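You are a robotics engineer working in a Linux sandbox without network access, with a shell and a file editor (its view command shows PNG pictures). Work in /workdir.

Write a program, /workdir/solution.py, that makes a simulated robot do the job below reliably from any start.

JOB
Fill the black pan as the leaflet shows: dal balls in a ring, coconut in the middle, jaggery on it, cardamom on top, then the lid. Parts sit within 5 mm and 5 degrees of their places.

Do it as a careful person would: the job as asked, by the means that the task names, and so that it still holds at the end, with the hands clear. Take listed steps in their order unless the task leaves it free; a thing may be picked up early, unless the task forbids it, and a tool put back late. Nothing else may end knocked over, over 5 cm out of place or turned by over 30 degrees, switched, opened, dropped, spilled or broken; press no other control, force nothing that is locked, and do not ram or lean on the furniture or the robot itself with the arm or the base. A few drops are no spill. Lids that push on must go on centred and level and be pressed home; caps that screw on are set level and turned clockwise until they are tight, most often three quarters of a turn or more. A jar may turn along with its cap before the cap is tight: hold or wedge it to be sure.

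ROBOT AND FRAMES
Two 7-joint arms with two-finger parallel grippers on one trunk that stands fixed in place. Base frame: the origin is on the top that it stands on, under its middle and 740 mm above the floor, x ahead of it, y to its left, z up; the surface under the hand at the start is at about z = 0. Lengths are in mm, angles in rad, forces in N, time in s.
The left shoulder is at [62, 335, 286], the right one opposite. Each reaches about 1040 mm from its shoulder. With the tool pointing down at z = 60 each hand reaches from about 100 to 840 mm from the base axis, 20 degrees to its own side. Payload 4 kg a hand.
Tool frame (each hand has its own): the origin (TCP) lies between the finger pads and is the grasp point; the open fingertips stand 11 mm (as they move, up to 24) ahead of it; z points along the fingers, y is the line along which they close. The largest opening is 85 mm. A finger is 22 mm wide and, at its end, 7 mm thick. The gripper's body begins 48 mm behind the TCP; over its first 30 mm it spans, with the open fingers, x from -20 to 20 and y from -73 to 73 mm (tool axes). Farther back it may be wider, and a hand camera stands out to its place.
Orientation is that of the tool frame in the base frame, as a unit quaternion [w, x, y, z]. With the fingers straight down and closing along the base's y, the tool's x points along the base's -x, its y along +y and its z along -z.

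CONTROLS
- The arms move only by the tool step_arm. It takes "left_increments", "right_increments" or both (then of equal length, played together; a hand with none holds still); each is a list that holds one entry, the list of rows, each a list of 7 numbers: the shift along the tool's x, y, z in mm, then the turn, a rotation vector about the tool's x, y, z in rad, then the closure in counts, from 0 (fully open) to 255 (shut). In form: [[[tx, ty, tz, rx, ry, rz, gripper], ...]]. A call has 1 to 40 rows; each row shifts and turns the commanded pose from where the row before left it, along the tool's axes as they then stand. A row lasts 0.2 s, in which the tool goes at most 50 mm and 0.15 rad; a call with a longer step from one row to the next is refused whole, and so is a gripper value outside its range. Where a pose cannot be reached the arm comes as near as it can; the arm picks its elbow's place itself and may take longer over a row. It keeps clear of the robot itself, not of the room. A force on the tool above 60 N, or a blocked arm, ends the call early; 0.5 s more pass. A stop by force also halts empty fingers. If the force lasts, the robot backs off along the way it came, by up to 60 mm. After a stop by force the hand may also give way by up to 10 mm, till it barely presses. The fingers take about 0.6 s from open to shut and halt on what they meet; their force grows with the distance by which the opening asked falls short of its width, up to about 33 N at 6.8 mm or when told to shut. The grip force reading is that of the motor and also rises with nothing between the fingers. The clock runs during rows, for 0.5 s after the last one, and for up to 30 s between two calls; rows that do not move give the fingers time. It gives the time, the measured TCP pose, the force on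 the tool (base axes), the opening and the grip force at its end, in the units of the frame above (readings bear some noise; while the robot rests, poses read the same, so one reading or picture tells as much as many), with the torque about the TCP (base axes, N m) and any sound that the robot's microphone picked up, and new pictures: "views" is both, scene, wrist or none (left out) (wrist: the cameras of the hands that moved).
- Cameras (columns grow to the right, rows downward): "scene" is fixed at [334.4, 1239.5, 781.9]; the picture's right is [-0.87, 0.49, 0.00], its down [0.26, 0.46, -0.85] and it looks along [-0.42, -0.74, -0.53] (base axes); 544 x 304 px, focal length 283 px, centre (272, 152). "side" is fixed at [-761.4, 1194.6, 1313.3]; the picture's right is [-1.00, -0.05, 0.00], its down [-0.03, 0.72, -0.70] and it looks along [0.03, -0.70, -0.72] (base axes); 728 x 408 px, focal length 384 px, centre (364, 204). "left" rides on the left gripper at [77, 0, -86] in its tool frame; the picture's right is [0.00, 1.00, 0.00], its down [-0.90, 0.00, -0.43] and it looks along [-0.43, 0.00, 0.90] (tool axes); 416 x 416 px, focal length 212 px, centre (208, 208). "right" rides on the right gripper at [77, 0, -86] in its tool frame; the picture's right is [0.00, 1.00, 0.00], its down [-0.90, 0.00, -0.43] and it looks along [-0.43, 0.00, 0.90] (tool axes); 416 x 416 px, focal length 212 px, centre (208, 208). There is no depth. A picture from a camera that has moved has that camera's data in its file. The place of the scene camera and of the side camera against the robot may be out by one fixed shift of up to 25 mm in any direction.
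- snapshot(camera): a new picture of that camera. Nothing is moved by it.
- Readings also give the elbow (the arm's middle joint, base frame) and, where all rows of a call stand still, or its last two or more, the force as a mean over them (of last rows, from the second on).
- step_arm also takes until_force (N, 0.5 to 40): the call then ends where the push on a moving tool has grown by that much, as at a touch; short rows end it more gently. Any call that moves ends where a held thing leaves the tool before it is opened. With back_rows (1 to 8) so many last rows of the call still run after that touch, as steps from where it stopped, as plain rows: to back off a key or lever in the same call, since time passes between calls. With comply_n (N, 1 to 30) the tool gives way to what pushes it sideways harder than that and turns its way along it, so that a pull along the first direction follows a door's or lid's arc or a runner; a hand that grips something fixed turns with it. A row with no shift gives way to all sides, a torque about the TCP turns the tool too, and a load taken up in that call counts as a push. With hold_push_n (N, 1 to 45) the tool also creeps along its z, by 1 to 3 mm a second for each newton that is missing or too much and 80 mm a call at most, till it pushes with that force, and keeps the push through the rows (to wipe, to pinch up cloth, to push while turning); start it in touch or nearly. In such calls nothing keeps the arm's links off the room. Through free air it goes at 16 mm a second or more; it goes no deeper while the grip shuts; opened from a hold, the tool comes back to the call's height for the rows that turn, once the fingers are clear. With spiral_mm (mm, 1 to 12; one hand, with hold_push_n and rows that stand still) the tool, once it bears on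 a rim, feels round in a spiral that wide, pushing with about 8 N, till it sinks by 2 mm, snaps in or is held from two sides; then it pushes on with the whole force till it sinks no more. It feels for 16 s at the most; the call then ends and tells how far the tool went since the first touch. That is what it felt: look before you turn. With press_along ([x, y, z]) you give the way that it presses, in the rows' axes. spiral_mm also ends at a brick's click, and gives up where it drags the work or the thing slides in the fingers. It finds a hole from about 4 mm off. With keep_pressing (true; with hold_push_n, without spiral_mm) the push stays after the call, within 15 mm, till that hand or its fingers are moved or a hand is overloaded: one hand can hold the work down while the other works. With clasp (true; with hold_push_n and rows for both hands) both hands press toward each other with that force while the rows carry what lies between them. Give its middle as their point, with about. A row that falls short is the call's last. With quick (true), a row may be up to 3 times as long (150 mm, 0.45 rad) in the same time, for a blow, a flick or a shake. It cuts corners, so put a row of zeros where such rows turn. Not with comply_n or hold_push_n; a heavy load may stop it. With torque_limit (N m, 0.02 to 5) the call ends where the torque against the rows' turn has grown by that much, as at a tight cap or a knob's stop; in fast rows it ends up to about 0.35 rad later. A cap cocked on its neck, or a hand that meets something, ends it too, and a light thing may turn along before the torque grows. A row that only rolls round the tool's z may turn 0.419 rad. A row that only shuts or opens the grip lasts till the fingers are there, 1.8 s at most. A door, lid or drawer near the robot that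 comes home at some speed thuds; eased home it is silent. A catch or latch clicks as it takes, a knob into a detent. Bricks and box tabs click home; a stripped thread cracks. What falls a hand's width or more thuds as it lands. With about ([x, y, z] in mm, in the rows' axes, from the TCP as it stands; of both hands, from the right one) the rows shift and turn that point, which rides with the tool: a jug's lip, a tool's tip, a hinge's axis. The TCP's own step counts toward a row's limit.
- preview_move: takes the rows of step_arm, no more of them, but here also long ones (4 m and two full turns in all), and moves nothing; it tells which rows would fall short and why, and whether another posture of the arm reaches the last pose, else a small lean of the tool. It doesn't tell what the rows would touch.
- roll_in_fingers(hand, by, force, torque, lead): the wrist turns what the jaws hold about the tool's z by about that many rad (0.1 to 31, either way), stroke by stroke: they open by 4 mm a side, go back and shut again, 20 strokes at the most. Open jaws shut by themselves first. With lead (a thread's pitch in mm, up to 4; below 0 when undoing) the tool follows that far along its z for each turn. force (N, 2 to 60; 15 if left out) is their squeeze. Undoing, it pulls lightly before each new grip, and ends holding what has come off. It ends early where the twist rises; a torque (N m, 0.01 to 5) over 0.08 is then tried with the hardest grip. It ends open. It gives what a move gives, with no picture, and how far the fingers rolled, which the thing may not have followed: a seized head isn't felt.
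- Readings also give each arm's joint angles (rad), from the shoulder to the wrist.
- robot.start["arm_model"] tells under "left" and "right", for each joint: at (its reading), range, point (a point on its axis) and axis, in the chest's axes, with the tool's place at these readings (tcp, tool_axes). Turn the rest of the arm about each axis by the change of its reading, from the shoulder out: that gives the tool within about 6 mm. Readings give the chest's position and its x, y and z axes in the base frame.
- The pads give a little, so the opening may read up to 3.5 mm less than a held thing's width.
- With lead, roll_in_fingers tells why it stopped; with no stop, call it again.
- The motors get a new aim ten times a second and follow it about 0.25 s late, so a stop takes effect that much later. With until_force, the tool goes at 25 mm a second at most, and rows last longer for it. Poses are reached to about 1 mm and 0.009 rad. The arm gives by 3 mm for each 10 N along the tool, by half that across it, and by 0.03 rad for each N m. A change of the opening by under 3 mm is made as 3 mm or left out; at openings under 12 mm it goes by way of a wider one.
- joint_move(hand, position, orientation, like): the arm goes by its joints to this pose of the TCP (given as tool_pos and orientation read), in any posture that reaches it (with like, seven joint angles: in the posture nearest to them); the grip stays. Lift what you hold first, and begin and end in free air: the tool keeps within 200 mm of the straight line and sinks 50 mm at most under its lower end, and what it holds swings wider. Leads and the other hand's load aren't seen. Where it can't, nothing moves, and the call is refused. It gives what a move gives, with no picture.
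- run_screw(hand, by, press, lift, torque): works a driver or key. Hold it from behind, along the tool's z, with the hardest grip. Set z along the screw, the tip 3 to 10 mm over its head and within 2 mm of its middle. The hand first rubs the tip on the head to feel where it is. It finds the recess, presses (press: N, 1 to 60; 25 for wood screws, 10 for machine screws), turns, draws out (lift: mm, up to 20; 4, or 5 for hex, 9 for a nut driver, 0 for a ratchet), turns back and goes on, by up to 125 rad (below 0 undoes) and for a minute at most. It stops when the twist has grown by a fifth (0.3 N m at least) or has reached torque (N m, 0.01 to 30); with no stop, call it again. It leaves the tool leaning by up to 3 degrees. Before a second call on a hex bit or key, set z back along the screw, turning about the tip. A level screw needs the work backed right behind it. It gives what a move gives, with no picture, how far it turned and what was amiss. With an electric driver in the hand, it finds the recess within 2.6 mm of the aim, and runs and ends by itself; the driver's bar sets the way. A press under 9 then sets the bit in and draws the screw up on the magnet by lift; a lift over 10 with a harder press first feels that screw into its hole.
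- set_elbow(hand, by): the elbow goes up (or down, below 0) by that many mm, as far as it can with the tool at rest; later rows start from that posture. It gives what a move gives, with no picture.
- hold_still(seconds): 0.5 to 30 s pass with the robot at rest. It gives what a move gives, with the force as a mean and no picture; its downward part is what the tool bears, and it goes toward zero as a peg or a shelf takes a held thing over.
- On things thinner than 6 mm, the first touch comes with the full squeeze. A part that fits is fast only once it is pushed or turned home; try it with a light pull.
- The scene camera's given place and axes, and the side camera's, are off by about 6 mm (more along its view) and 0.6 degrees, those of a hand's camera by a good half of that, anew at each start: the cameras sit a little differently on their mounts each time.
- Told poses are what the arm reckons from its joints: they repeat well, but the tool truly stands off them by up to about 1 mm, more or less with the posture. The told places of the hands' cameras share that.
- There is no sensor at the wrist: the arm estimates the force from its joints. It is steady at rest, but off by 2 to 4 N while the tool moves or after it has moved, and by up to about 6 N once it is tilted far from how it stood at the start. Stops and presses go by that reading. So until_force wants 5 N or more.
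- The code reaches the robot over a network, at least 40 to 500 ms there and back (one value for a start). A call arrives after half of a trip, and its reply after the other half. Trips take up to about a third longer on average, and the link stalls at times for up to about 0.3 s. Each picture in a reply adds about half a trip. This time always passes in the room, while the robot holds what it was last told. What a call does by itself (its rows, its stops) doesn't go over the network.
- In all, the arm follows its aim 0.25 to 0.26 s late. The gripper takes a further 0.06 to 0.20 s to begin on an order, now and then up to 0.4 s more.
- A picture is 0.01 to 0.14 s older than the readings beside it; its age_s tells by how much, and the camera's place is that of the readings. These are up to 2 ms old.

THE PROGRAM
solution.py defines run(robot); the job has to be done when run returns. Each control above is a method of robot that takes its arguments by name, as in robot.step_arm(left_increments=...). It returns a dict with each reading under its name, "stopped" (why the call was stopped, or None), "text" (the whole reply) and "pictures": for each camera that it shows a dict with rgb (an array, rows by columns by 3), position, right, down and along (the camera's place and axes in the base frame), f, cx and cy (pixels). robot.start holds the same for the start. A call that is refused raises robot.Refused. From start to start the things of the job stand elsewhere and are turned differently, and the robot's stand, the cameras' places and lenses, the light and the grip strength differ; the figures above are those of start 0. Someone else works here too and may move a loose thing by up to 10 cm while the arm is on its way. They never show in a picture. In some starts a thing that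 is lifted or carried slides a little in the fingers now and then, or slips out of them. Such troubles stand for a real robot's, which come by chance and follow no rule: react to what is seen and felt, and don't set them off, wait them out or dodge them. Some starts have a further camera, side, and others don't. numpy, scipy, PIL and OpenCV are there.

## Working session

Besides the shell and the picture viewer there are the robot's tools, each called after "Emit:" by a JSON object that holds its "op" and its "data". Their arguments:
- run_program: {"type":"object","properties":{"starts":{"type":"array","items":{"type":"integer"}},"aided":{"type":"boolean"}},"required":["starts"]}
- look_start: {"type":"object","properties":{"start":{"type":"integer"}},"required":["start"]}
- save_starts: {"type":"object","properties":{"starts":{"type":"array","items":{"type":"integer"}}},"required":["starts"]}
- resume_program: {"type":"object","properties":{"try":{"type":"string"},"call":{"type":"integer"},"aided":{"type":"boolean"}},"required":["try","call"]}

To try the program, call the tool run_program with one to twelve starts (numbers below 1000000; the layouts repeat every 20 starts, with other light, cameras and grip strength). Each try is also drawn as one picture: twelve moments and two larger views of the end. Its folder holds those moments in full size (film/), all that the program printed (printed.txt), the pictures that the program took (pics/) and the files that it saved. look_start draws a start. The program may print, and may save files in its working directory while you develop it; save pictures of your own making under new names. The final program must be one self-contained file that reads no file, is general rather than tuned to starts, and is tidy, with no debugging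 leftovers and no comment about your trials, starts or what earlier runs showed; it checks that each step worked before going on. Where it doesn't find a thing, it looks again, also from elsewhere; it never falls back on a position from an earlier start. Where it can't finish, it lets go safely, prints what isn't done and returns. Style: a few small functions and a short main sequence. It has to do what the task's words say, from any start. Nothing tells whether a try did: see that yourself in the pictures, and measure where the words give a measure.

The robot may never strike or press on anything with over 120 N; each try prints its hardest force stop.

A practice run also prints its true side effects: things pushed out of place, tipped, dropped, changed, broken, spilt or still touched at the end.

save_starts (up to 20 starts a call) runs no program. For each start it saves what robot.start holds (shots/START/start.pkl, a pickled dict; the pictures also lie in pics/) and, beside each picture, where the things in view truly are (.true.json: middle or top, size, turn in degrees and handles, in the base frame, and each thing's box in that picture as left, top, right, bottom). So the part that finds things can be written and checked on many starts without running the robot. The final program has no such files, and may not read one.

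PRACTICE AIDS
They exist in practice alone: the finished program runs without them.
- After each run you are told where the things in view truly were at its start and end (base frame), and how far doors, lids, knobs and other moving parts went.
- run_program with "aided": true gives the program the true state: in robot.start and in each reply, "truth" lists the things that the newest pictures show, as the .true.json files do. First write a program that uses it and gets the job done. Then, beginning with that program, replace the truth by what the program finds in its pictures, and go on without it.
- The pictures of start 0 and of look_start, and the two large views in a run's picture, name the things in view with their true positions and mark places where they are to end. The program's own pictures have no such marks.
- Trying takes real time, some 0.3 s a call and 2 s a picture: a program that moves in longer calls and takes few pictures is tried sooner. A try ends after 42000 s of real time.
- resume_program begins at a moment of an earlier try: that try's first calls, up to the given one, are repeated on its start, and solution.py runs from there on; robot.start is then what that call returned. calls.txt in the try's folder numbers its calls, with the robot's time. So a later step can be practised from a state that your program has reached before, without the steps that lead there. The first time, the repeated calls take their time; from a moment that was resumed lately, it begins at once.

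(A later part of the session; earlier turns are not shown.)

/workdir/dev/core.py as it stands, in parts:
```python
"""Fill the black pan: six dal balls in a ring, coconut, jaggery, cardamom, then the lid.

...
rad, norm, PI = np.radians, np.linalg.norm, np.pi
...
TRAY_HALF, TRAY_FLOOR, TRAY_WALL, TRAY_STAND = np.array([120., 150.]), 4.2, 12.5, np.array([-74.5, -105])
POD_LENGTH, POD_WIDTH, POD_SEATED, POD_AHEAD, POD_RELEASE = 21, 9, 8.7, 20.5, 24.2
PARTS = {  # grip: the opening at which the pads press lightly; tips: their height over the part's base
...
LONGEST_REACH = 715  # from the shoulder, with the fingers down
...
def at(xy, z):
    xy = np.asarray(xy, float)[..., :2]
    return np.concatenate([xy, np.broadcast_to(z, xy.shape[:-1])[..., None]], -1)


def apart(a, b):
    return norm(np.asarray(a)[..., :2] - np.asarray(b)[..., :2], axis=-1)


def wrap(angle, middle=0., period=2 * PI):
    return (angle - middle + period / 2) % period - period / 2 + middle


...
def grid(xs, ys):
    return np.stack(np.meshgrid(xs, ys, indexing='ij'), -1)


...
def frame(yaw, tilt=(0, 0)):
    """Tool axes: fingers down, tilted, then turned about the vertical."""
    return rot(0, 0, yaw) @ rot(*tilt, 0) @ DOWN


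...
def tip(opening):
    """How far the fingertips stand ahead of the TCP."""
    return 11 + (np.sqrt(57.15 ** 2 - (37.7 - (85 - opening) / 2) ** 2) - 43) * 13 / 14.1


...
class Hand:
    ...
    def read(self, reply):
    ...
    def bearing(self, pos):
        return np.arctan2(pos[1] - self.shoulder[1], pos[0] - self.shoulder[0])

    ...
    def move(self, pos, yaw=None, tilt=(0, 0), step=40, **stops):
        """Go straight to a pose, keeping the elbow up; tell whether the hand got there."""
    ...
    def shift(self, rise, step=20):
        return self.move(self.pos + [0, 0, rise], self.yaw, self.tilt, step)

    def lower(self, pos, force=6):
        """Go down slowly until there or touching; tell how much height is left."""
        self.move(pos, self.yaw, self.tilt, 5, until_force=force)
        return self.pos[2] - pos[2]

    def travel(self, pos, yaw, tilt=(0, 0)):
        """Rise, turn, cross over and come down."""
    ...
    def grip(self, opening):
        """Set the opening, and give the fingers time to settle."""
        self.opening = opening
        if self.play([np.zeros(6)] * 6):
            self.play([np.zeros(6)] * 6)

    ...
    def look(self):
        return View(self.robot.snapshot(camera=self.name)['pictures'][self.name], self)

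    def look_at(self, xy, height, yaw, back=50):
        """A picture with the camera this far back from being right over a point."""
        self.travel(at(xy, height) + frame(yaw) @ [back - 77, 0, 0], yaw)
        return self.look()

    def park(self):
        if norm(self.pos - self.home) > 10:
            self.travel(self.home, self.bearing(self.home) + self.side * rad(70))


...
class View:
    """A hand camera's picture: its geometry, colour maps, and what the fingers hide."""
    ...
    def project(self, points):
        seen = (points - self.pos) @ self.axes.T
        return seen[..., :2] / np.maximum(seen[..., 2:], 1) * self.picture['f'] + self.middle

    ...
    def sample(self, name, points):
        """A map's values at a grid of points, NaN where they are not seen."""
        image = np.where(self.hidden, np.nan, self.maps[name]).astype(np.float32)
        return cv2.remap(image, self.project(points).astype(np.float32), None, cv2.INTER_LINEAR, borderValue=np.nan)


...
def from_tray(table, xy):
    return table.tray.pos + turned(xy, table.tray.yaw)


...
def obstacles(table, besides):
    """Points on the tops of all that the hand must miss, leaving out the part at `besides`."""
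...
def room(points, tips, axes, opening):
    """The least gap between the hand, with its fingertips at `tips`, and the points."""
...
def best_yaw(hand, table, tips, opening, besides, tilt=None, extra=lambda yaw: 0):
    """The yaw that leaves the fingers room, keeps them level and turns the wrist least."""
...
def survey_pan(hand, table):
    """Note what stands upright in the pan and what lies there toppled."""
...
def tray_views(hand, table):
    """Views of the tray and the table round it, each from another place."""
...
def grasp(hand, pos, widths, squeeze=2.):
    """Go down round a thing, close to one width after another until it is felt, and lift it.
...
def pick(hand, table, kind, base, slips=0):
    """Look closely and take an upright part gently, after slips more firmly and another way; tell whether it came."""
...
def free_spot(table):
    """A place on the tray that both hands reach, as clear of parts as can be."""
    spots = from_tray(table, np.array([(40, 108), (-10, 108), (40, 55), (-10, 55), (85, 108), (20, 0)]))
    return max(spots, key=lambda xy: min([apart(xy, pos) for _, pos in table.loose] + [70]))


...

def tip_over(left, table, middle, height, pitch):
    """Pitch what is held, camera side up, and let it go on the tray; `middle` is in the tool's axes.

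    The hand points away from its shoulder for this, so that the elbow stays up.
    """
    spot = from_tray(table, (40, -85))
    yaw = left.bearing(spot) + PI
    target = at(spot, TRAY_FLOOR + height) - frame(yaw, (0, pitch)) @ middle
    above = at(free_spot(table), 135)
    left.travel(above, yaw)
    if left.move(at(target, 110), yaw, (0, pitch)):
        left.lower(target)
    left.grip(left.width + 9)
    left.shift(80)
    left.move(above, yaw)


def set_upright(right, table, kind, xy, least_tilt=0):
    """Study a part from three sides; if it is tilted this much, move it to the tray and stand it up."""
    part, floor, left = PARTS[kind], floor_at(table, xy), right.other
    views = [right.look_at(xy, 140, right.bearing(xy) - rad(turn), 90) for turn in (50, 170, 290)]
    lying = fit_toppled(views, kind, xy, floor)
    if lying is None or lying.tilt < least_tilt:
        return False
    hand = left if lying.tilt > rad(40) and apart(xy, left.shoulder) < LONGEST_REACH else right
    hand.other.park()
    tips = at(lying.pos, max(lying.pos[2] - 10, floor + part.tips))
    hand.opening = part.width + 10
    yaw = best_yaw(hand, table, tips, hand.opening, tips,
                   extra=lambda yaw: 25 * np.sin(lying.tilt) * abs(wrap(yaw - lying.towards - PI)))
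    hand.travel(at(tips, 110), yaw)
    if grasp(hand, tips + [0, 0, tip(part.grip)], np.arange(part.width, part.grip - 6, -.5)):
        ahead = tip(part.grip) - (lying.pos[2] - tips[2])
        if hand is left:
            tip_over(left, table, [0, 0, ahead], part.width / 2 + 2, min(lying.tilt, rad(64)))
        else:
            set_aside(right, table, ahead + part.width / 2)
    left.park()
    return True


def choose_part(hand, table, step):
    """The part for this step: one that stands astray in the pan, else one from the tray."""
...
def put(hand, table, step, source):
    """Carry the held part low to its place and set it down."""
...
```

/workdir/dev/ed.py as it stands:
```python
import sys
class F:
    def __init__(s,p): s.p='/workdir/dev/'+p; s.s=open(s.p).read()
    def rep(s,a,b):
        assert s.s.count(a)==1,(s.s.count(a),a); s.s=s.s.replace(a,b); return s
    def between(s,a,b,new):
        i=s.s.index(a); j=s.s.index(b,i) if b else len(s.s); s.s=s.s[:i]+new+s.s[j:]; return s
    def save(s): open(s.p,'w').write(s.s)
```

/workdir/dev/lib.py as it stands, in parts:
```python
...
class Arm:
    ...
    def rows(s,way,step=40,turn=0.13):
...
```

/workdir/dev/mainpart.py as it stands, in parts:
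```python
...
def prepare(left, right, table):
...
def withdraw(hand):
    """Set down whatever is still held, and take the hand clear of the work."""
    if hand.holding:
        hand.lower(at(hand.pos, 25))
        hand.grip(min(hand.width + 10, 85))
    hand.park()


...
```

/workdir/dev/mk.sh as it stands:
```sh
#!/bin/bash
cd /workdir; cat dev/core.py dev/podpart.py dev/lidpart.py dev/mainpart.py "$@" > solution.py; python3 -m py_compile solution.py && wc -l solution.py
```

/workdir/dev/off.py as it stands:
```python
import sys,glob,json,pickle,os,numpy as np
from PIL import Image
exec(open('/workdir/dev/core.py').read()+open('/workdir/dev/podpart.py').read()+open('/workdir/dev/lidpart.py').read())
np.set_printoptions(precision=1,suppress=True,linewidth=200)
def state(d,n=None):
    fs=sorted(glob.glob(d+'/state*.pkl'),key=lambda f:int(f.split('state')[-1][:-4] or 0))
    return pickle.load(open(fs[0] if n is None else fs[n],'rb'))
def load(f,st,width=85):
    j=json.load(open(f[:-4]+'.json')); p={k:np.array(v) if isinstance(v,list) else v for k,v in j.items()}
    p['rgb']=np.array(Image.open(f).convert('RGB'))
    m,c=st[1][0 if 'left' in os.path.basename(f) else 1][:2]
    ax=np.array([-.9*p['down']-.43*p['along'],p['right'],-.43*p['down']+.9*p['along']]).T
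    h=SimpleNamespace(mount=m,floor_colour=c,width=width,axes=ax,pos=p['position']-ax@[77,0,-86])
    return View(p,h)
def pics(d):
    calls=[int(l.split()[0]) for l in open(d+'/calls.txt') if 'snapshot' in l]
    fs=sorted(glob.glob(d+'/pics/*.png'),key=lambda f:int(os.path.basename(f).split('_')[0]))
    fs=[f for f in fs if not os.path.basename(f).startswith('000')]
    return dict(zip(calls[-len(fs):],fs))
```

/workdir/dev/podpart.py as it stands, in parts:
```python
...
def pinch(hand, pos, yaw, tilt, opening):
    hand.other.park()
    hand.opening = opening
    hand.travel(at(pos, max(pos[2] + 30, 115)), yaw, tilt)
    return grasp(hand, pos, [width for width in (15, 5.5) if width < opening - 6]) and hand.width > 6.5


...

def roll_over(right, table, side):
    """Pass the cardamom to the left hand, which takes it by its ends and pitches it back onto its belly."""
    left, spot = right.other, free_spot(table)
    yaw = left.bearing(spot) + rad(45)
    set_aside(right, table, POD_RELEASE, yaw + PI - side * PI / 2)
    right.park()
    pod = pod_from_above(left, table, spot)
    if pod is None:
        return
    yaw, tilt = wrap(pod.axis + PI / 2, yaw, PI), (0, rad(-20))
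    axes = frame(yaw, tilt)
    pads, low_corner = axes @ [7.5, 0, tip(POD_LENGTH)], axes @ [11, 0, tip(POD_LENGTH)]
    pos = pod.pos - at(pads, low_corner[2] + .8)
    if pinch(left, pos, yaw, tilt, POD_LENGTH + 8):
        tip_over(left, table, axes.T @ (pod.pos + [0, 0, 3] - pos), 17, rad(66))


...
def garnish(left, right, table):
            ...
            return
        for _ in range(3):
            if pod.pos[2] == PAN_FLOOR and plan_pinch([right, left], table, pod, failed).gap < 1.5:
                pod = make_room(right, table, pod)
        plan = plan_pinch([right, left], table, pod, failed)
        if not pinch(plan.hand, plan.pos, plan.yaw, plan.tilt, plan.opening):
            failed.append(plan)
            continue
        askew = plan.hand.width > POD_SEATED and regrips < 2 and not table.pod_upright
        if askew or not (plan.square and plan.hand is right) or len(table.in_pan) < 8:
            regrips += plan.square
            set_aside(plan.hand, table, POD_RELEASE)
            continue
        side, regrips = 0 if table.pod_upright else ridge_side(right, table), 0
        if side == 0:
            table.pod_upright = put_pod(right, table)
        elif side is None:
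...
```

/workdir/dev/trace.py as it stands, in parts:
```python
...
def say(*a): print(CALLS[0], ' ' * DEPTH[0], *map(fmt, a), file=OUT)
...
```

View /tmp/c.png

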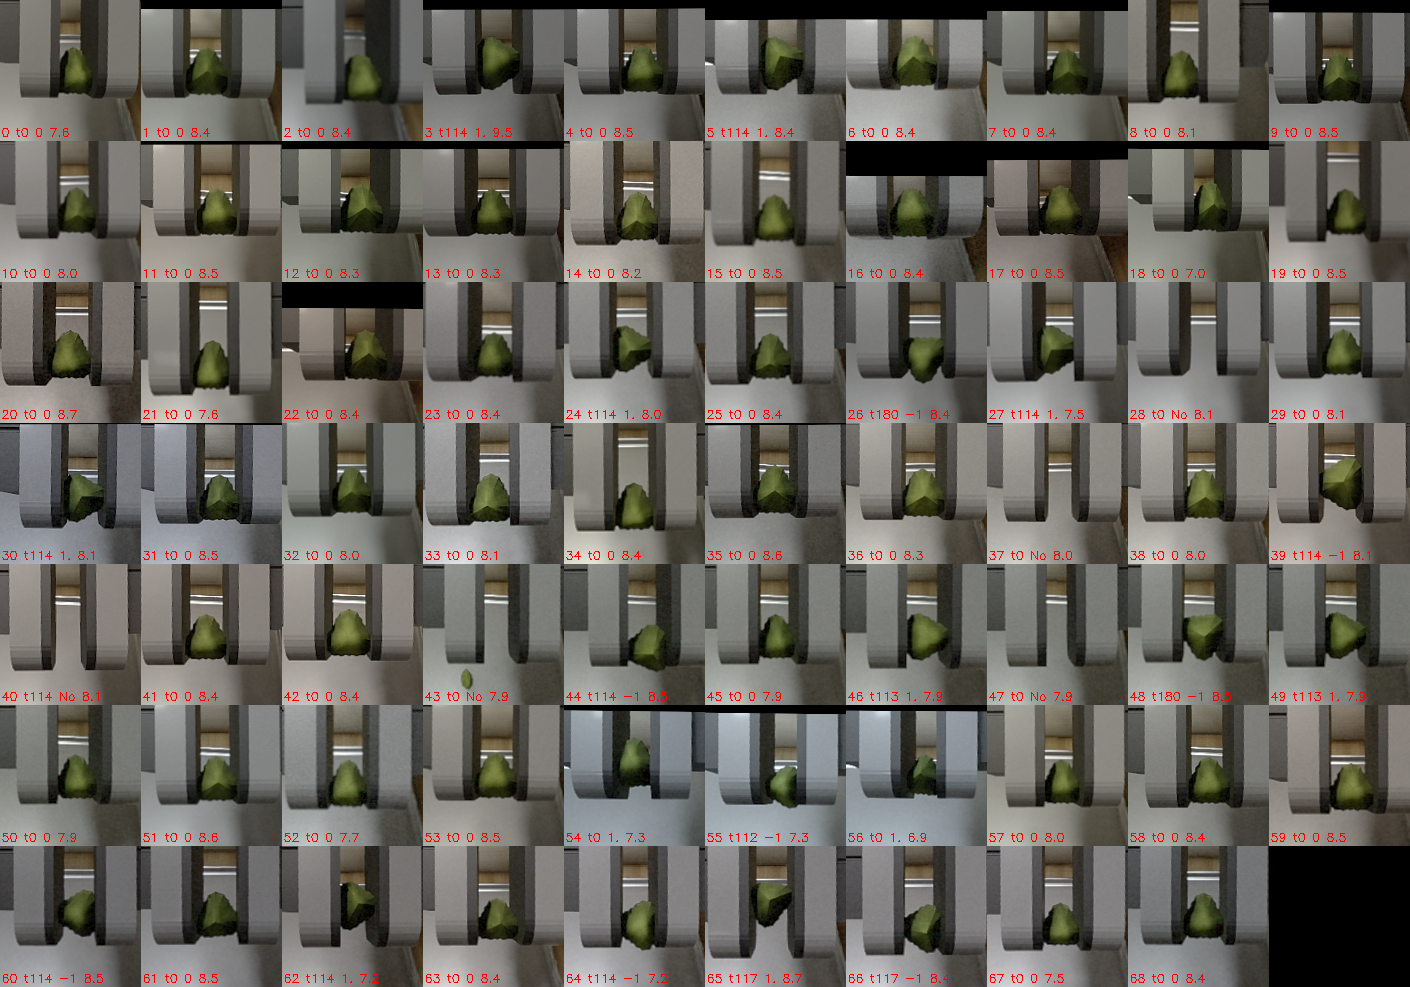

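```bash
cd /workdir && cat > dev/t_ridge2.py <<'E'
exec(open('/workdir/dev/off.py').read())
holding = (-PI / 2, (0, rad(43))); across=frame(*holding).T[[2,1]]
R={0:[],1:[]}
for i,c in enumerate(pickle.load(open('dev/ridge.pkl','rb'))):
    view=load(c['f'],c['st'],30); middle=c['middle']
    around = grid(*[np.arange(-12, 12.1, .2)] * 2)
    section = around[cv2.GaussianBlur(np.nan_to_num(view.sample('pod', middle + around @ across)), (0, 0), 3) > .45]
    if not 25 < len(section) * .2 ** 2 < 75: continue
    depths, sideways = np.arange(1, 9, .1), np.arange(-2.2, 2.3, .2)
    profile = np.nan_to_num(view.sample('dark', middle + (np.median(section, 0) + grid(depths, sideways)) @ across))
    edge=depths[(profile[:-6] - profile[6:]).argmax(0)]
    bend, slope, _ = np.polyfit(sideways, edge, 2)
    s=(edge[8:]-edge[:-8])/1.6
    R[c['t']>0].append((i,round(slope,2),round(bend,2),round(np.median(abs(s)),2),round(np.median(s),2),c['res']))
    if i in (54,56): print(i,edge)
for k in R:
    print(k, sorted([(float(r[3]),r[0]) for r in R[k]])[-8:] if k==0 else '\n'.join(' '.join(map(str,r)) for r in R[k]))
E
python3 dev/t_ridge2.py
```

```text
54 [7.2 7.2 7.2 7.2 7.2 7.2 7.2 7.  4.7 4.7 4.7 4.7 4.7 4.7 4.6 4.6 4.6 4.6 4.6 4.5 4.4 4.4 4.5]
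56 [4.  3.1 3.  3.  3.  3.1 3.1 3.1 3.1 3.1 3.1 3.2 3.2 3.2 3.2 3.2 3.4 3.4 3.4 3.4 3.3 3.3 3.4]
0 [(0.06, 58), (0.06, 59), (0.06, 61), (0.06, 67), (0.06, 68), (0.13, 18), (0.13, 56), (1.5, 54)]
1 3 -0.38 -0.15 0.38 -0.38 1.00
5 -0.33 -0.17 0.38 -0.38 1.00
24 -0.39 -0.16 0.44 -0.44 1.00
26 -0.01 -0.32 0.38 0.0 -1.00
27 -0.37 -0.09 0.31 -0.31 1.00
30 -0.35 -0.14 0.44 -0.44 1.00
39 0.37 -0.14 0.38 0.38 -1.00
44 0.24 -0.12 0.31 0.31 -1.00
46 -0.41 -0.1 0.56 -0.56 1.00
48 -0.02 -0.34 0.38 0.0 -1.00
49 -0.41 -0.13 0.44 -0.44 1.00
55 0.44 -0.08 0.5 0.5 -1.00
60 0.43 -0.16 0.56 0.56 -1.00
62 -0.27 0.15 0.63 -0.63 1.00
64 0.19 -0.27 0.63 0.31 -1.00
65 -0.15 -0.33 0.44 -0.19 1.00
66 0.27 -0.23 0.5 0.31 -1.00
```

```bash
cd /workdir && sed -i 's/s=(edge\[8:\]-edge\[:-8\])\/1.6/s=edge[5:]-edge[:-5]/; s/round(np.median(s),2)/round(np.clip(s,-.6,.6).mean(),2)/' dev/t_ridge2.py && python3 dev/t_ridge2.py | tail -18
```

```text
0 [(0.1, 59), (0.1, 61), (0.1, 63), (0.1, 67), (0.1, 68), (0.2, 12), (0.2, 18), (0.2, 31)]
1 3 -0.38 -0.15 0.45 -0.33 1.00
5 -0.33 -0.17 0.45 -0.28 1.00
24 -0.39 -0.16 0.55 -0.33 1.00
26 -0.01 -0.32 0.4 -0.0 -1.00
27 -0.37 -0.09 0.45 -0.33 1.00
30 -0.35 -0.14 0.4 -0.31 1.00
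39 0.37 -0.14 0.4 0.32 -1.00
44 0.24 -0.12 0.3 0.22 -1.00
46 -0.41 -0.1 0.4 -0.36 1.00
48 -0.02 -0.34 0.5 -0.01 -1.00
49 -0.41 -0.13 0.45 -0.37 1.00
55 0.44 -0.08 0.4 0.39 -1.00
60 0.43 -0.16 0.45 0.34 -1.00
62 -0.27 0.15 0.55 -0.36 1.00
64 0.19 -0.27 0.55 0.17 -1.00
65 -0.15 -0.33 0.6 -0.09 1.00
66 0.27 -0.23 0.5 0.23 -1.00
```

```bash
cd /workdir && python3 - <<'E'
s=open('dev/t_ridge2.py').read()
a=s.index("    bend, slope"); b=s.index("for k in R:")
s=s[:a]+'''    runs = np.cumsum(abs(np.diff(edge, prepend=edge[0])) > .5)
    keep = runs == np.bincount(runs).argmax()
    bend, slope, _ = np.polyfit(sideways[keep] - sideways[keep].mean(), edge[keep], 2)
    R[c['t']>0].append((i,round(slope,2),round(bend,2),round(max(abs(slope)/.14,abs(bend)/.1),2),keep.sum(),c['res']))
'''+s[b:]
open('dev/t_ridge3.py','w').write(s)
E
python3 dev/t_ridge3.py | tail -18
```

```text
0 [(0.29, 52), (0.3, 12), (0.31, 57), (0.38, 0), (0.65, 61), (0.66, 18), (0.7, 56), (0.77, 54)]
1 3 -0.38 -0.15 2.7 23 1.00
5 -0.33 -0.17 2.38 23 1.00
24 -0.39 -0.16 2.76 23 1.00
26 -0.0 -0.21 2.14 17 -1.00
27 -0.37 -0.09 2.62 23 1.00
30 -0.35 -0.14 2.47 23 1.00
39 0.37 -0.14 2.63 23 -1.00
44 0.24 -0.12 1.68 23 -1.00
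46 -0.41 -0.1 2.92 23 1.00
48 -0.06 -0.25 2.49 16 -1.00
49 -0.41 -0.13 2.93 23 1.00
55 0.44 -0.08 3.11 23 -1.00
60 0.43 -0.16 3.06 23 -1.00
62 -0.49 -0.08 3.5 22 1.00
64 0.4 -0.2 2.85 20 -1.00
65 -0.23 -0.28 2.77 20 1.00
66 0.27 -0.23 2.31 23 -1.00
```

```bash
cd /workdir && cat > /tmp/e.py <<'E'
import sys; sys.path.insert(0,'/workdir/dev')
from ed import F
f=F('podpart.py')
f.between("    bend, slope, _ = np.polyfit","\n\ndef roll_over",'''    edge = depths[(profile[:-6] - profile[6:]).argmax(0)]
    pieces = np.cumsum(abs(np.diff(edge, prepend=edge[0])) > .5)  # a jump in the edge is the side of a finger
    own = pieces == np.bincount(pieces).argmax()
    if own.sum() < 10:
        return None
    bend, slope, _ = np.polyfit(sideways[own] - sideways[own].mean(), edge[own], 2)
    return 0 if abs(slope) < .17 and abs(bend) < .12 else np.copysign(1, -slope)
''')
f.rep(" if width < opening - 6]) and hand.width > 6.5"," if width < opening - 6])")
f.rep("askew = plan.hand.width > POD_SEATED and regrips","askew = abs(plan.hand.width - POD_SEATED) > 1.1 and regrips")
f.save()
F('core.py').rep("= 21, 9, 8.7, 20.5, 24.2","= 21, 9, 7.6, 20.5, 24.2").save()
E
python3 /tmp/e.py; awk '$1>=1093' runs/045_start82/trace.txt | grep -E "truth|plan_pinch|grip (5.5|15)|short|STOP|pick|   pan" | uniq | cut -c1-190 | head -80
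```

```text
1093      truth ([289.0, -28.0, 8.0], -144.0, 116)
1093  plan_pinch () -> <hand=R tips=[296.5 -25.   13.9] pos=[296.5 -25.   37.9] yaw=0.51 tilt=[0. 0.] opening=29.00 square=False gap=2.64 cost=31.99>
1099  grip 15 14.90 0.20 [296.  -24.8  38.1] 29 j3 -0.05
1101  grip 5.50 5.60 0.10 [295.8 -24.9  38.1] 29 j3 -0.05
1109     pan [366.4  28.9] 43.96 off [ 1.4  0.3  0.7 68.4  1.1  1.5  1.6  1.8] 
1130  pick (R T ball [ 399.1 -156.2    4.2] 0) -> True
1142     pan [366.2  28.5] 44.00 off [1.4 0.4 0.6 0.8 1.2 1.6 1.4 1.7] 
1145      truth ([289.0, -28.0, 8.0], -144.0, 116)
1145  plan_pinch () -> <hand=R tips=[290.1 -29.1   4.1] pos=[290.1 -29.1  28.1] yaw=0.56 tilt=[0. 0.] opening=29.00 square=False gap=-6.76 cost=57.57>
1159   pick (R T ball [306.5  -5.5   4.9]) -> True
1170      pan [366.   28.6] 43.94 off [ 1.5  0.4  0.6 68.6  1.2  1.6  1.3  1.8] 
1173      truth ([289.0, -28.0, 8.0], -144.0, 116)
1173  plan_pinch () -> <hand=L tips=[296.2 -24.8  13.9] pos=[296.2 -24.8  37.9] yaw=0.58 tilt=[0. 0.] opening=29.00 square=False gap=3.86 cost=30.44>
1184  grip 15 14.90 0.10 [296.6 -23.7  37.8] 34 j3 -0.13
1186  grip 5.50 5.60 0.00 [296.6 -23.9  38.9] 34 j3 -0.13
1195     pan [366.2  28.7] 43.95 off [ 1.5  0.4  0.7 68.5  1.1  1.5  1.3  1.9] 
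1209  pick (R T ball [ 350.5 -205.8    4.2] 0) -> True
1221     pan [366.3  28.8] 43.98 off [1.5 0.3 0.7 2.2 1.1 1.6 1.4 1.8] 
1224      truth ([289.0, -28.0, 8.0], -144.0, 116)
1224  plan_pinch () -> <hand=R tips=[290.1 -28.2   4.1] pos=[290.1 -28.2  28.1] yaw=0.62 tilt=[0. 0.] opening=29.00 square=False gap=-6.66 cost=57.10>
1234   pick (R T ball [307.1  -6.4   4.9]) -> True
1245      pan [366.1  29. ] 43.93 off [ 1.5  0.4  0.7 68.5  1.2  1.6  1.4  1.9] 
1248      truth ([289.0, -28.0, 8.0], -144.0, 116)
1248  plan_pinch () -> <hand=R tips=[295.9 -24.6   4.1] pos=[295.9 -24.6  28.1] yaw=0.67 tilt=[0. 0.] opening=28.42 square=False gap=0.52 cost=48.79>
1258   pick (R T ball [365.9 -39.4   4.9]) -> True
1261    STOP 14 (right hand): the force on the tool changed by as much as was asked
1268      pan [366.  29.] 43.97 off [ 1.5  0.4  0.7 68.5 69.4  1.7  1.4  1.8] 
1272      truth ([289.0, -28.0, 8.0], -144.0, 116)
1272  plan_pinch () -> <hand=R tips=[293.6 -22.3  13.9] pos=[293.6 -22.3  37.9] yaw=-2.16 tilt=[0. 0.] opening=28.42 square=False gap=1.83 cost=38.80>
1277  STOP 16 (right hand): the force on the tool changed by as much as was asked
1281  grip 15 14.50 0.00 [292.7 -23.3  36.6] -124 j3 -0.04
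1283  grip 5.50 5.30 0.00 [292.7 -23.3  36.6] -124 j3 -0.04
1291     pan [360.6  25.2] 44.84 off [ 1.4  0.4  0.5 68.6 69.5  1.6  1.4  1.7] 
1308  pick (R T ball [ 400.9 -151.4    4.2] 0) -> True
1320     pan [361.5  24.8] 44.92 off [ 1.5  0.4  0.6  1.  69.3  1.7  1.4  1.7] 
1332  pick (R T ball [ 378.4 -262.4    4.2] 0) -> True
1344     pan [360.7  25.2] 44.82 off [1.4 0.4 0.7 1.  1.1 1.7 1.4 1.8] 
1347      truth ([285.0, -33.0, 8.0], -143.0, 116)
1347  plan_pinch () -> <hand=R tips=[285.2 -33.7   4.1] pos=[285.2 -33.7  28.1] yaw=0.60 tilt=[0. 0.] opening=29.00 square=False gap=-7.45 cost=61.03>
1359   pick (R T ball [300.   -9.7   4.9]) -> True
1371      pan [360.8  25. ] 44.84 off [ 1.6  0.4  0.7 68.5  1.1  1.5  1.3  2.1] 
1374      truth ([285.0, -33.0, 8.0], -143.0, 116)
1374  plan_pinch () -> <hand=R tips=[287.9 -32.2   4.1] pos=[287.9 -32.2  28.1] yaw=0.57 tilt=[0. 0.] opening=29.00 square=False gap=-3.32 cost=42.20>
1384   pick (R T ball [361.6 -43.8   4.9]) -> True
1393      pan [360.8  24.8] 44.86 off [ 1.4  0.5  0.6 68.6 69.5  1.7  1.3  1.9] 
1396      truth ([285.0, -33.0, 8.0], -143.0, 116)
1396  plan_pinch () -> <hand=R tips=[290.8 -30.1   4.1] pos=[290.8 -30.1  28.1] yaw=0.58 tilt=[0. 0.] opening=29.00 square=False gap=-2.29 cost=40.04>
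1404   pick (R T ball [301.6  59.    4.9]) -> True
1408    STOP 17 (right hand): the force on the tool changed by as much as was asked
1409    STOP 2 (right hand): the force on the tool changed by as much as was asked;
1409    short R [ 398.5 -207.3   29.7] [ 1.9  0.5 14.5] {'until_force': 6}
1415      pan [360.9  25.2] 44.81 off [ 1.3  0.4 69.4 99.  69.5  1.7  1.4  1.7] 
1418      truth ([285.0, -33.0, 8.0], -143.0, 116)
1418  plan_pinch () -> <hand=R tips=[289.5 -31.1   4.1] pos=[289.5 -31.1  28.1] yaw=0.56 tilt=[0. 0.] opening=29.00 square=False gap=-3.09 cost=42.53>
1423  STOP 18 (right hand): the force on the tool changed by as much as was asked
1424  STOP 3 (right hand): the force on the tool changed by as much as was asked;
1425  STOP 3 (right hand): the force on the tool changed by as much as was asked;
1426  STOP 2 (right hand): the force on the tool changed by as much as was asked;
1426  short R [289.5 -31.1  28.1] [1.4 0.5 4.1] {'until_force': 6}
1433     pan [357.5  21.6] 44.83 off [ 1.4  0.5 69.5 99.  69.6  1.6  1.4  1.7] 
1452  pick (R T ball [ 399.5 -153.6    4.2] 0) -> True
1461     pan [357.4  21.9] 44.83 off [ 1.3  0.6  1.2 69.1 69.8  1.7  1.2  1.8] 
1473  pick (R T ball [ 344.3 -205.4    4.2] 0) -> True
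1484     pan [357.8  21.7] 44.84 off [ 1.3  0.6  1.2  0.5 69.4  1.6  1.3  1.7] 
1498  pick (R T ball [ 398.8 -206.     4.2] 0) -> True
1504   STOP 9 (right hand): the force on the tool changed by as much as was asked;
1511     pan [357.2  21.6] 44.79 off [1.4 0.4 1.1 0.4 1.2 1.7 1.3 1.8] 
1514      truth ([281.0, -36.0, 8.0], -143.0, 116)
1514  plan_pinch () -> <hand=L tips=[281.9 -36.7   4.1] pos=[281.9 -36.7  28.1] yaw=0.62 tilt=[0. 0.] opening=29.00 square=False gap=-6.99 cost=61.47>
1526   pick (R T ball [297.  -12.7   4.9]) -> True
1537      pan [357.5  21.3] 44.77 off [ 1.4  0.5  1.1 69.   1.3  1.7  1.2  1.9] 
1540      truth ([281.0, -36.0, 8.0], -143.0, 116)
1540  plan_pinch () -> <hand=L tips=[287.6 -32.1   4.1] pos=[287.6 -32.1  28.1] yaw=0.67 tilt=[0. 0.] opening=29.00 square=False gap=0.73 cost=27.65>
1550   pick (R T ball [357.9 -46.6   4.9]) -> True
1559      pan [357.2  21.9] 44.80 off [ 1.4  0.5  1.2 69.1 69.6  1.7  1.3  1.8] 
1562      truth ([281.0, -36.0, 8.0], -143.0, 116)
1562  plan_pinch () -> <hand=L tips=[288.1 -32.7   4.1] pos=[288.1 -32.7  28.1] yaw=0.60 tilt=[0. 0.] opening=29.00 square=False gap=-0.66 cost=34.60>
1578   pick (R T ball [296.4  56.7   4.9]) -> True
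1588      pan [357.5  21.7] 44.82 off [ 1.3  0.5 69.5 99.  69.5  1.7  1.3  1.6] 
1591      truth ([281.0, -36.0, 8.0], -143.0, 116)
```

```bash
cd /workdir && cat > /tmp/e.py <<'E'
import sys; sys.path.insert(0,'/workdir/dev')
from ed import F
f=F('core.py')
f.between("def tip_over(","def set_upright(",'''def tip_over(left, table, source, middle, height, pitch):
    """Pitch what is held, camera side up, and let it go on the tray; `middle` is in the tool's axes.

    The hand points away from its shoulder for this, so that the elbow stays up, and pitches as far as there is room.
    """
    points, plans = obstacles(table, source), []
    for angle, x, y in product(np.arange(pitch, 0, -.1), (40, 0, 70, -40), range(-85, 96, 20)):
        spot = from_tray(table, (x, y))
        axes = frame(left.bearing(spot) + PI, (0, angle))
        target = at(spot, TRAY_FLOOR + height) - axes @ middle
        gap = min(room(points, target + axes[:, 2] * tip(left.width), axes, left.width + 9), apart(points, spot).min() - 35)
        plans.append((max(5 - gap, 0) - 10 * angle, len(plans), target, left.bearing(spot) + PI, angle))
    *_, target, yaw, pitch = min(plans)
    above = at(free_spot(table), 135)
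    left.travel(above, yaw)
    if left.move(at(target, 125), yaw, (0, pitch)):
        left.lower(target)
    left.grip(left.width + 9)
    left.shift(80)
    left.move(above, yaw)


''')
f.rep("tip_over(left, table, [0, 0, ahead],","tip_over(left, table, tips, [0, 0, ahead],")
f.save()
F('podpart.py').rep("tip_over(left, table, axes.T","tip_over(left, table, table.pod.pos if table.pod else spot, axes.T").save()
E
python3 /tmp/e.py
cat > dev/tail_p.py <<'E'


def dev_run(robot):
    left, right = Hand(robot, 'left'), Hand(robot, 'right')
    left.other, right.other = right, left
    table = SimpleNamespace(pan=np.array([400., 40]), handle=PI / 4, tray=None, loose=[], in_pan=[], strays=[],
                            taken=Counter(), pod=None, pod_upright=False, step=0)
    prepare(left, right, table)
    rng = np.random.default_rng(int(abs(robot.start['pictures']['left']['rgb'].astype(int).sum())) % 100000)
    for step in range(5):
        survey_pan(right, table); base = choose_part(right, table, step)
        if pick(right, table, 'ball', base): put(right, table, step, base)
    survey_pan(right, table)
    data = []
    def ball():
        b = [t for t in LAST[0]['truth'] if 'dal ball' in t['name'] and apart(t['centre'], table.pan) > 120]
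        return b[0] if b else None
    for k in range(9):
        next(tray_views(right, table)); b = ball()
        if b is None: break
        xy = np.array(b['centre'][:2]); right.opening = 85
        views = [right.look_at(xy, 110, right.bearing(xy) - rad(turn), 120) for turn in (45, 135, 225, 315)]
        views.append(right.look_at(xy, 70, right.bearing(xy) - rad(315), 30))
        b = ball() or b
        say('BALL', str(b))
        data.append((b, [v.picture for v in views], right.mount, right.floor_colour)); pickle.dump(data, open('balls.pkl', 'wb'))
        if k == 8 or apart(xy, left.shoulder) > LONGEST_REACH + 40: break
        right.park()
        table.loose = [(a, p) for a, p in table.loose if a != 'ball']
        tips = at(xy, max(b['centre'][2] - 10, 8))
        left.opening = 56
        turn = rng.random() * 2 * PI
        yaw = best_yaw(left, table, tips, 56, tips, extra=lambda yaw: 3 * abs(wrap(yaw - turn)))
        left.travel(at(tips, 110), yaw)
        if grasp(left, tips + [0, 0, tip(43)], np.arange(45, 30, -.7)):
            say('held at', left.width)
            tip_over(left, table, tips, [0, 0, tip(43) - 10], 24.5 + rng.choice([0, 25]), rad(64))
        left.park()
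    for hand in (left, right): withdraw(hand)
E
dev/mk.sh dev/trace.py dev/tail_p.py
```

```text
1284 solution.py
```

Emit:
{"op": "run_program", "data": {"starts": [83,69,96], "aided": true}}

```text
start 83: the program ran to its end; ended at 1399 s after 624 calls; force stops 0; side effects: none; picture: runs/046_start83/film.png
truly, at the start (base frame, mm): black puran pan middle [403.0, 66.0, 25.0], turned -92.0 degrees; dal ball middle [280.0, -162.0, 21.0], turned 90.0 degrees; dal ball middle [280.0, -237.0, 21.0], turned 140.0 degrees; dal ball middle [355.0, -162.0, 21.0], turned -170.0 degrees; dal ball middle [355.0, -237.0, 21.0], turned -120.0 degrees; dal ball middle [430.0, -161.0, 21.0], turned -70.0 degrees; dal ball middle [430.0, -236.0, 21.0], turned -20.0 degrees; coconut cake middle [421.0, -336.0, 14.0], turned 90.0 degrees; jaggery block middle [334.0, -314.0, 15.0], turned 90.0 degrees; large cardamom middle [318.0, -393.0, 8.0], turned -108.0 degrees; glass lid middle [366.0, 323.0, 34.0], turned -92.0 degrees; puran leaflet middle [637.0, -106.0, 133.0], turned -92.0 degrees; ingredient tray middle [355.0, -262.0, 9.0], turned -90.0 degrees; orange t-shirt middle [377.0, -568.0, 36.0], its own corners (two of the hem, then the upper outer ends) [[373.0, -489.0, 5.0], [381.0, -561.0, 5.0], [279.0, -617.0, 5.0], [454.0, -513.0, 5.0]], the middle of its top edge [355.0, -652.0, 9.0], 21% lying open; washing basket middle [368.0, -565.0, 40.0], turned 180.0 degrees
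truly, at the end (base frame, mm): black puran pan middle [403.0, 66.0, 25.0], turned -92.0 degrees; dal ball middle [427.0, 66.0, 22.0], turned 110.0 degrees; dal ball middle [306.0, 2.0, 22.0], turned -159.0 degrees; dal ball middle [368.0, 102.0, 22.0], turned 145.0 degrees; dal ball middle [362.0, -36.0, 22.0], turned -163.0 degrees; dal ball middle [308.0, 70.0, 22.0], turned -96.0 degrees; dal ball middle [399.0, -279.0, 21.0], turned -60.0 degrees; coconut cake middle [421.0, -338.0, 14.0], turned 90.0 degrees; jaggery block middle [334.0, -314.0, 15.0], turned 90.0 degrees; large cardamom middle [318.0, -393.0, 8.0], turned -108.0 degrees; glass lid middle [366.0, 323.0, 34.0], turned -92.0 degrees; orange t-shirt middle [377.0, -568.0, 36.0], its own corners (two of the hem, then the upper outer ends) [[373.0, -489.0, 5.0], [381.0, -561.0, 5.0], [279.0, -617.0, 5.0], [454.0, -513.0, 5.0]], the middle of its top edge [355.0, -652.0, 9.0], 21% lying open; washing basket middle [368.0, -565.0, 40.0], turned 180.0 degrees; red napkin middle [393.0, 579.0, 15.0], its own corners [[360.0, 549.0, 1.0], [303.0, 609.0, 7.0], [362.0, 640.0, 3.0], [485.0, 483.0, 1.0]], 33% lying open; ingredient tray middle [355.0, -262.0, 9.0], turned -90.0 degrees

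start 69: the program ran to its end; ended at 1413 s after 785 calls; force stops 0; side effects: none; picture: runs/046_start69/film.png
truly, at the start (base frame, mm): black puran pan middle [407.0, 41.0, 25.0], turned -94.0 degrees; dal ball middle [283.0, -212.0, 21.0], turned 85.0 degrees; dal ball middle [277.0, -287.0, 21.0], turned 135.0 degrees; dal ball middle [358.0, -218.0, 21.0], turned -175.0 degrees; dal ball middle [351.0, -293.0, 21.0], turned -125.0 degrees; dal ball middle [433.0, -225.0, 21.0], turned -75.0 degrees; dal ball middle [426.0, -300.0, 21.0], turned -25.0 degrees; coconut cake middle [407.0, -399.0, 14.0], turned 85.0 degrees; jaggery block middle [323.0, -368.0, 15.0], turned 85.0 degrees; large cardamom middle [357.0, -446.0, 8.0], turned 86.0 degrees; glass lid middle [381.0, 298.0, 34.0], turned -94.0 degrees; puran leaflet middle [634.0, -141.0, 133.0], turned -94.0 degrees; orange t-shirt middle [377.0, -618.0, 36.0], its own corners (two of the hem, then the upper outer ends) [[373.0, -539.0, 5.0], [381.0, -611.0, 5.0], [279.0, -667.0, 5.0], [454.0, -563.0, 5.0]], the middle of its top edge [355.0, -702.0, 9.0], 21% lying open; washing basket middle [368.0, -615.0, 40.0], turned 180.0 degrees; ingredient tray middle [349.0, -318.0, 9.0], turned -95.0 degrees
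truly, at the end (base frame, mm): black puran pan middle [407.0, 41.0, 25.0], turned -94.0 degrees; dal ball middle [431.0, 37.0, 22.0], turned 112.0 degrees; dal ball middle [308.0, -22.0, 22.0], turned 155.0 degrees; dal ball middle [376.0, 79.0, 22.0], turned 147.0 degrees; dal ball middle [365.0, -60.0, 22.0], turned -160.0 degrees; dal ball middle [311.0, 48.0, 22.0], turned -94.0 degrees; dal ball middle [395.0, -343.0, 21.0], turned 59.0 degrees; coconut cake middle [408.0, -399.0, 14.0], turned 85.0 degrees; jaggery block middle [323.0, -368.0, 15.0], turned 85.0 degrees; large cardamom middle [357.0, -446.0, 8.0], turned 86.0 degrees; glass lid middle [381.0, 298.0, 34.0], turned -94.0 degrees; orange t-shirt middle [377.0, -618.0, 36.0], its own corners (two of the hem, then the upper outer ends) [[373.0, -539.0, 5.0], [381.0, -611.0, 5.0], [279.0, -667.0, 5.0], [454.0, -563.0, 5.0]], the middle of its top edge [355.0, -702.0, 9.0], 21% lying open; washing basket middle [368.0, -615.0, 40.0], turned 180.0 degrees; red napkin middle [393.0, 529.0, 15.0], its own corners [[360.0, 499.0, 1.0], [303.0, 559.0, 7.0], [362.0, 590.0, 3.0], [485.0, 433.0, 1.0]], 33% lying open; ingredient tray middle [349.0, -318.0, 9.0], turned -95.0 degrees

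start 96: the program ran to its end; ended at 1534 s after 678 calls; force stops 0; side effects: none; picture: runs/046_start96/film.png
truly, at the start (base frame, mm): black puran pan middle [338.0, 203.0, 25.0], turned -91.0 degrees; dal ball middle [233.0, -60.0, 21.0], turned 90.0 degrees; dal ball middle [233.0, -135.0, 21.0], turned 140.0 degrees; dal ball middle [308.0, -60.0, 21.0], turned -170.0 degrees; dal ball middle [308.0, -135.0, 21.0], turned -120.0 degrees; dal ball middle [383.0, -60.0, 21.0], turned -70.0 degrees; dal ball middle [383.0, -135.0, 21.0], turned -20.0 degrees; coconut cake middle [373.0, -235.0, 14.0], turned 90.0 degrees; jaggery block middle [286.0, -212.0, 15.0], turned 90.0 degrees; large cardamom middle [251.0, -321.0, 4.0], turned 73.0 degrees; glass lid middle [298.0, 459.0, 34.0], turned -91.0 degrees; puran leaflet middle [574.0, 33.0, 133.0], turned -91.0 degrees; ingredient tray middle [308.0, -160.0, 9.0], turned -90.0 degrees; orange t-shirt middle [327.0, -468.0, 36.0], its own corners (two of the hem, then the upper outer ends) [[323.0, -389.0, 5.0], [331.0, -461.0, 5.0], [229.0, -517.0, 5.0], [404.0, -413.0, 5.0]], the middle of its top edge [305.0, -552.0, 9.0], 21% lying open; washing basket middle [318.0, -465.0, 40.0], turned -180.0 degrees
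truly, at the end (base frame, mm): black puran pan middle [338.0, 203.0, 25.0], turned -91.0 degrees; dal ball middle [362.0, 200.0, 22.0], turned 113.0 degrees; dal ball middle [240.0, 133.0, 22.0], turned -170.0 degrees; dal ball middle [242.0, 203.0, 22.0], turned -146.0 degrees; dal ball middle [301.0, 100.0, 22.0], turned -178.0 degrees; dal ball middle [304.0, 237.0, 22.0], turned -123.0 degrees; dal ball middle [359.0, -179.0, 20.0], turned -49.0 degrees; coconut cake middle [373.0, -238.0, 14.0], turned 89.0 degrees; jaggery block middle [286.0, -212.0, 15.0], turned 90.0 degrees; large cardamom middle [251.0, -321.0, 4.0], turned 73.0 degrees; glass lid middle [298.0, 459.0, 34.0], turned -91.0 degrees; orange t-shirt middle [327.0, -468.0, 36.0], its own corners (two of the hem, then the upper outer ends) [[323.0, -389.0, 5.0], [331.0, -461.0, 5.0], [229.0, -517.0, 5.0], [404.0, -413.0, 5.0]], the middle of its top edge [305.0, -552.0, 9.0], 21% lying open; washing basket middle [318.0, -465.0, 40.0], turned -180.0 degrees; red napkin middle [343.0, 679.0, 15.0], its own corners [[310.0, 650.0, 1.0], [253.0, 709.0, 7.0], [312.0, 740.0, 3.0], [435.0, 583.0, 1.0]], 33% lying open; ingredient tray middle [308.0, -160.0, 9.0], turned -90.0 degrees
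```

```bash
cd /workdir && for d in runs/046_*; do echo $d; grep -E "BALL|held at|short|STOP|ELBOW" $d/trace.txt | sed "s/{'name': 'dal ball', 'centre'://; s/'size'.*'yaw'/yaw/" | cut -c1-110 | awk '$1>170'; done; python3 - <<'E'
import pickle,glob
for f in sorted(glob.glob('/workdir/runs/046_*/balls.pkl')):
    print([(b['tilt'],b['centre'][2],b['foot_top_z']) for b,*_ in pickle.load(open(f,'rb'))])
E
```

```text
runs/046_start69
198  BALL  [426.0, -300.0, 21.0], 'size': [45.0, 45.0, 33.0]
217  short L [ 426. -300.  160.] [-1.8 11.4 -1.1] {}
228  held at 43.90
231   short L [ 425.6 -301.3  135. ] [-1.6  2.8 -1.7] {}
270  BALL  [368.0, -299.0, 21.0], 'size': [45.0, 45.0, 33.0]
290  held at 43.20
326  BALL  [395.0, -343.0, 21.0], 'size': [45.0, 45.0, 33.0]
337  short L [ 395. -343.  160.] [ 0.4 42.1  4.8] {}
342  short L [ 395.  -343.    32.7] [-3.  11.6 19. ] {'until_force': 6}
346  short L [ 390.5 -329.8  171.4] [  0.   0. -80.] {}
375  BALL  [395.0, -343.0, 21.0], 'size': [45.0, 45.0, 33.0]
390  short L [ 395. -343.  160.] [-2.  38.3  1.6] {}
395  short L [ 395.  -343.    32.7] [-2.8  8.7 11.3] {'until_force': 6}
402  short L [ 392.2 -334.3   92. ] [-1.1  2.6 -1.5] {}
423  short L [ 391.2 -331.7  170.4] [ -3.9   6.2 -11.5] {}
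456  BALL  [395.0, -343.0, 21.0], 'size': [45.0, 45.0, 33.0]
476  short L [ 395. -343.  160.] [-3.3 35.3  3.9] {}
481  short L [ 395.  -343.    32.7] [-2.8  5.6  7.1] {'until_force': 6}
488  short L [ 392.2 -337.4   92. ] [-1.8  2.7 -2.2] {}
507  short L [ 390.4 -334.7  169.8] [-3.3  6.1 -9. ] {}
539  BALL  [395.0, -343.0, 21.0], 'size': [45.0, 45.0, 33.0]
554  short L [ 395. -343.  160.] [-0.2 38.8  5.2] {}
559  short L [ 395.  -343.    32.7] [-3.5  7.6 10.1] {'until_force': 6}
563  short L [ 391.5 -335.4   92. ] [-1.2  2.6 -2.2] {}
585  short L [ 390.3 -332.8  169.8] [-3.8  6.2 -8.4] {}
618  BALL  [395.0, -343.0, 21.0], 'size': [45.0, 45.0, 33.0]
637  short L [ 395. -343.  160.] [-2.9 36.   4.2] {}
642  short L [ 395.  -343.    32.7] [-1.9  6.4  7. ] {'until_force': 6}
649  short L [ 393.1 -336.6   92. ] [-1.7  2.9 -1.9] {}
670  short L [ 391.5 -333.7  170. ] [ -3.3   6.3 -11.1] {}
702  BALL  [395.0, -343.0, 21.0], 'size': [45.0, 45.0, 33.0]
717  short L [ 395. -343.  160.] [-0.6 39.5  3.7] {}
722  short L [ 395.  -343.    32.7] [-3.2  8.5 11.4] {'until_force': 6}
726  short L [ 391.8 -334.5   92. ] [-1.8  2.3 -1.6] {}
744  short L [ 390.  -332.2  170.4] [ -3.3   6.  -10.6] {}
775  BALL  [395.0, -343.0, 21.0], 'size': [45.0, 45.0, 33.0]
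runs/046_start83
201  BALL  [430.0, -236.0, 21.0], 'size': [45.0, 45.0, 33.0]
219  held at 43.50
257  BALL  [407.0, -288.0, 21.0], 'size': [45.0, 45.0, 33.0]
277  held at 43.50
313  BALL  [406.0, -289.0, 21.0], 'size': [45.0, 45.0, 33.0]
324  STOP 16 (left hand): the force on the tool changed by as much as was asked;
325  STOP 3 (left hand): the force on the tool changed by as much as was asked; 
325  short L [ 406.  -289.    32.7] [ 0.9 -0.2  9.5] {'until_force': 6}
355  BALL  [406.0, -289.0, 21.0], 'size': [45.0, 45.0, 33.0]
375  held at 43.50
411  BALL  [408.0, -289.0, 21.0], 'size': [45.0, 45.0, 33.0]
430  held at 44.20
468  BALL  [412.0, -289.0, 21.0], 'size': [45.0, 45.0, 33.0]
479  STOP 13 (left hand): the force on the tool changed by as much as was asked;
480  STOP 5 (left hand): the force on the tool changed by as much as was asked; 
481  STOP 3 (left hand): the force on the tool changed by as much as was asked; 
481  short L [ 412.  -289.    32.7] [ 0.2 -0.5  9.8] {'until_force': 6}
511  BALL  [412.0, -289.0, 21.0], 'size': [45.0, 45.0, 33.0]
529  held at 43.50
564  BALL  [380.0, -234.0, 21.0], 'size': [45.0, 45.0, 33.0]
584  held at 43.20
621  BALL  [399.0, -279.0, 21.0], 'size': [45.0, 45.0, 33.0]
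runs/046_start96
201  BALL  [383.0, -135.0, 21.0], 'size': [45.0, 45.0, 33.0]
218  STOP 6 (left hand): the held thing left the tool; the commanded pose is now
223  held at 42.90
260  BALL  [325.0, -137.0, 21.0], 'size': [45.0, 45.0, 33.0]
282  held at 42.30
318  BALL  [359.0, -185.0, 20.0], 'size': [45.0, 45.0, 33.0]
340  held at 43.20
377  BALL  [367.0, -190.0, 23.0], 'size': [45.0, 45.0, 33.0]
385  STOP 16 (left hand): the force on the tool changed by as much as was asked;
386  STOP 2 (left hand): the force on the tool changed by as much as was asked; 
386  short L [ 367.  -190.    34.7] [ 0.2 -1.5  7.5] {'until_force': 6}
416  BALL  [367.0, -190.0, 23.0], 'size': [45.0, 45.0, 33.0]
437  held at 42.30
475  BALL  [391.0, -192.0, 23.0], 'size': [45.0, 45.0, 33.0]
501  held at 40.80
537  BALL  [348.0, -169.0, 25.0], 'size': [45.0, 45.0, 33.0]
576  held at 36.30
615  BALL  [376.0, -151.0, 21.0], 'size': [45.0, 45.0, 33.0]
636  held at 42.30
675  BALL  [359.0, -179.0, 20.0], 'size': [45.0, 45.0, 33.0]
[(0, 21.0, [4.0, 37.0]), (180, 21.0, [4.0, 37.0]), (180, 21.0, [4.0, 37.0]), (180, 21.0, [4.0, 37.0]), (180, 21.0, [4.0, 37.0]), (180, 21.0, [4.0, 37.0]), (180, 21.0, [4.0, 37.0]), (180, 21.0, [4.0, 37.0]), (180, 21.0, [4.0, 37.0])]
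[(0, 21.0, [4.0, 37.0]), (0, 21.0, [4.0, 37.0]), (0, 21.0, [4.0, 37.0]), (0, 21.0, [4.0, 37.0]), (0, 21.0, [4.0, 37.0]), (0, 21.0, [4.0, 37.0]), (0, 21.0, [4.0, 37.0]), (180, 21.0, [4.0, 37.0]), (180, 21.0, [4.0, 37.0])]
[(0, 21.0, [4.0, 37.0]), (180, 21.0, [4.0, 37.0]), (180, 20.0, [4.0, 37.0]), (138, 23.0, [-7.0, 52.0]), (137, 23.0, [-7.0, 53.0]), (136, 23.0, [-11.0, 57.0]), (99, 25.0, [-3.0, 53.0]), (180, 21.0, [4.0, 37.0]), (180, 20.0, [4.0, 37.0])]
```

```bash
cd /workdir && cat > dev/balls.py <<'E'
exec(open('/workdir/dev/off.py').read())
def ballviews():
    out=[]
    for f in sorted(glob.glob('/workdir/runs/*/balls.pkl')):
        prev=None
        for b,ps,m,c in pickle.load(open(f,'rb')):
            if prev==(b['centre'],b['yaw']): continue
            prev=(b['centre'],b['yaw']); vs=[]
            for p in ps:
                p={k:np.array(v) if isinstance(v,list) else v for k,v in p.items()}
                ax=np.array([-.9*p['down']-.43*p['along'],p['right'],-.43*p['down']+.9*p['along']]).T
                vs.append(View(p,SimpleNamespace(mount=m,floor_colour=c,width=85,axes=ax,pos=p['position']-ax@[77,0,-86])))
            out.append((f.split('/')[-2],b,vs))
    return out
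E
cat > dev/t_b1.py <<'E'
exec(open('/workdir/dev/balls.py').read())
B=ballviews(); rows=[]
for d,b,vs in B:
    t=[]
    for i,v in enumerate(vs):
        c=v.project(np.array(b['centre'])); s=64 if i<4 else 90
        t.append(cv2.resize(cv2.getRectSubPix(v.picture['rgb'],(s,s),tuple(map(float,c))),(140,140),interpolation=cv2.INTER_CUBIC))
    r=np.hstack(t).copy(); cv2.putText(r,f"{d[-2:]} t{b['tilt']}",(2,12),0,.45,(255,0,0)); rows.append(r)
print(len(rows))
if len(rows)%2: rows.append(rows[0]*0)
h=len(rows)//2
Image.fromarray(np.hstack([np.vstack(rows[:h]),np.vstack(rows[h:])])).save('/tmp/c.png')
E
python3 dev/t_b1.py
```

```text
18
```

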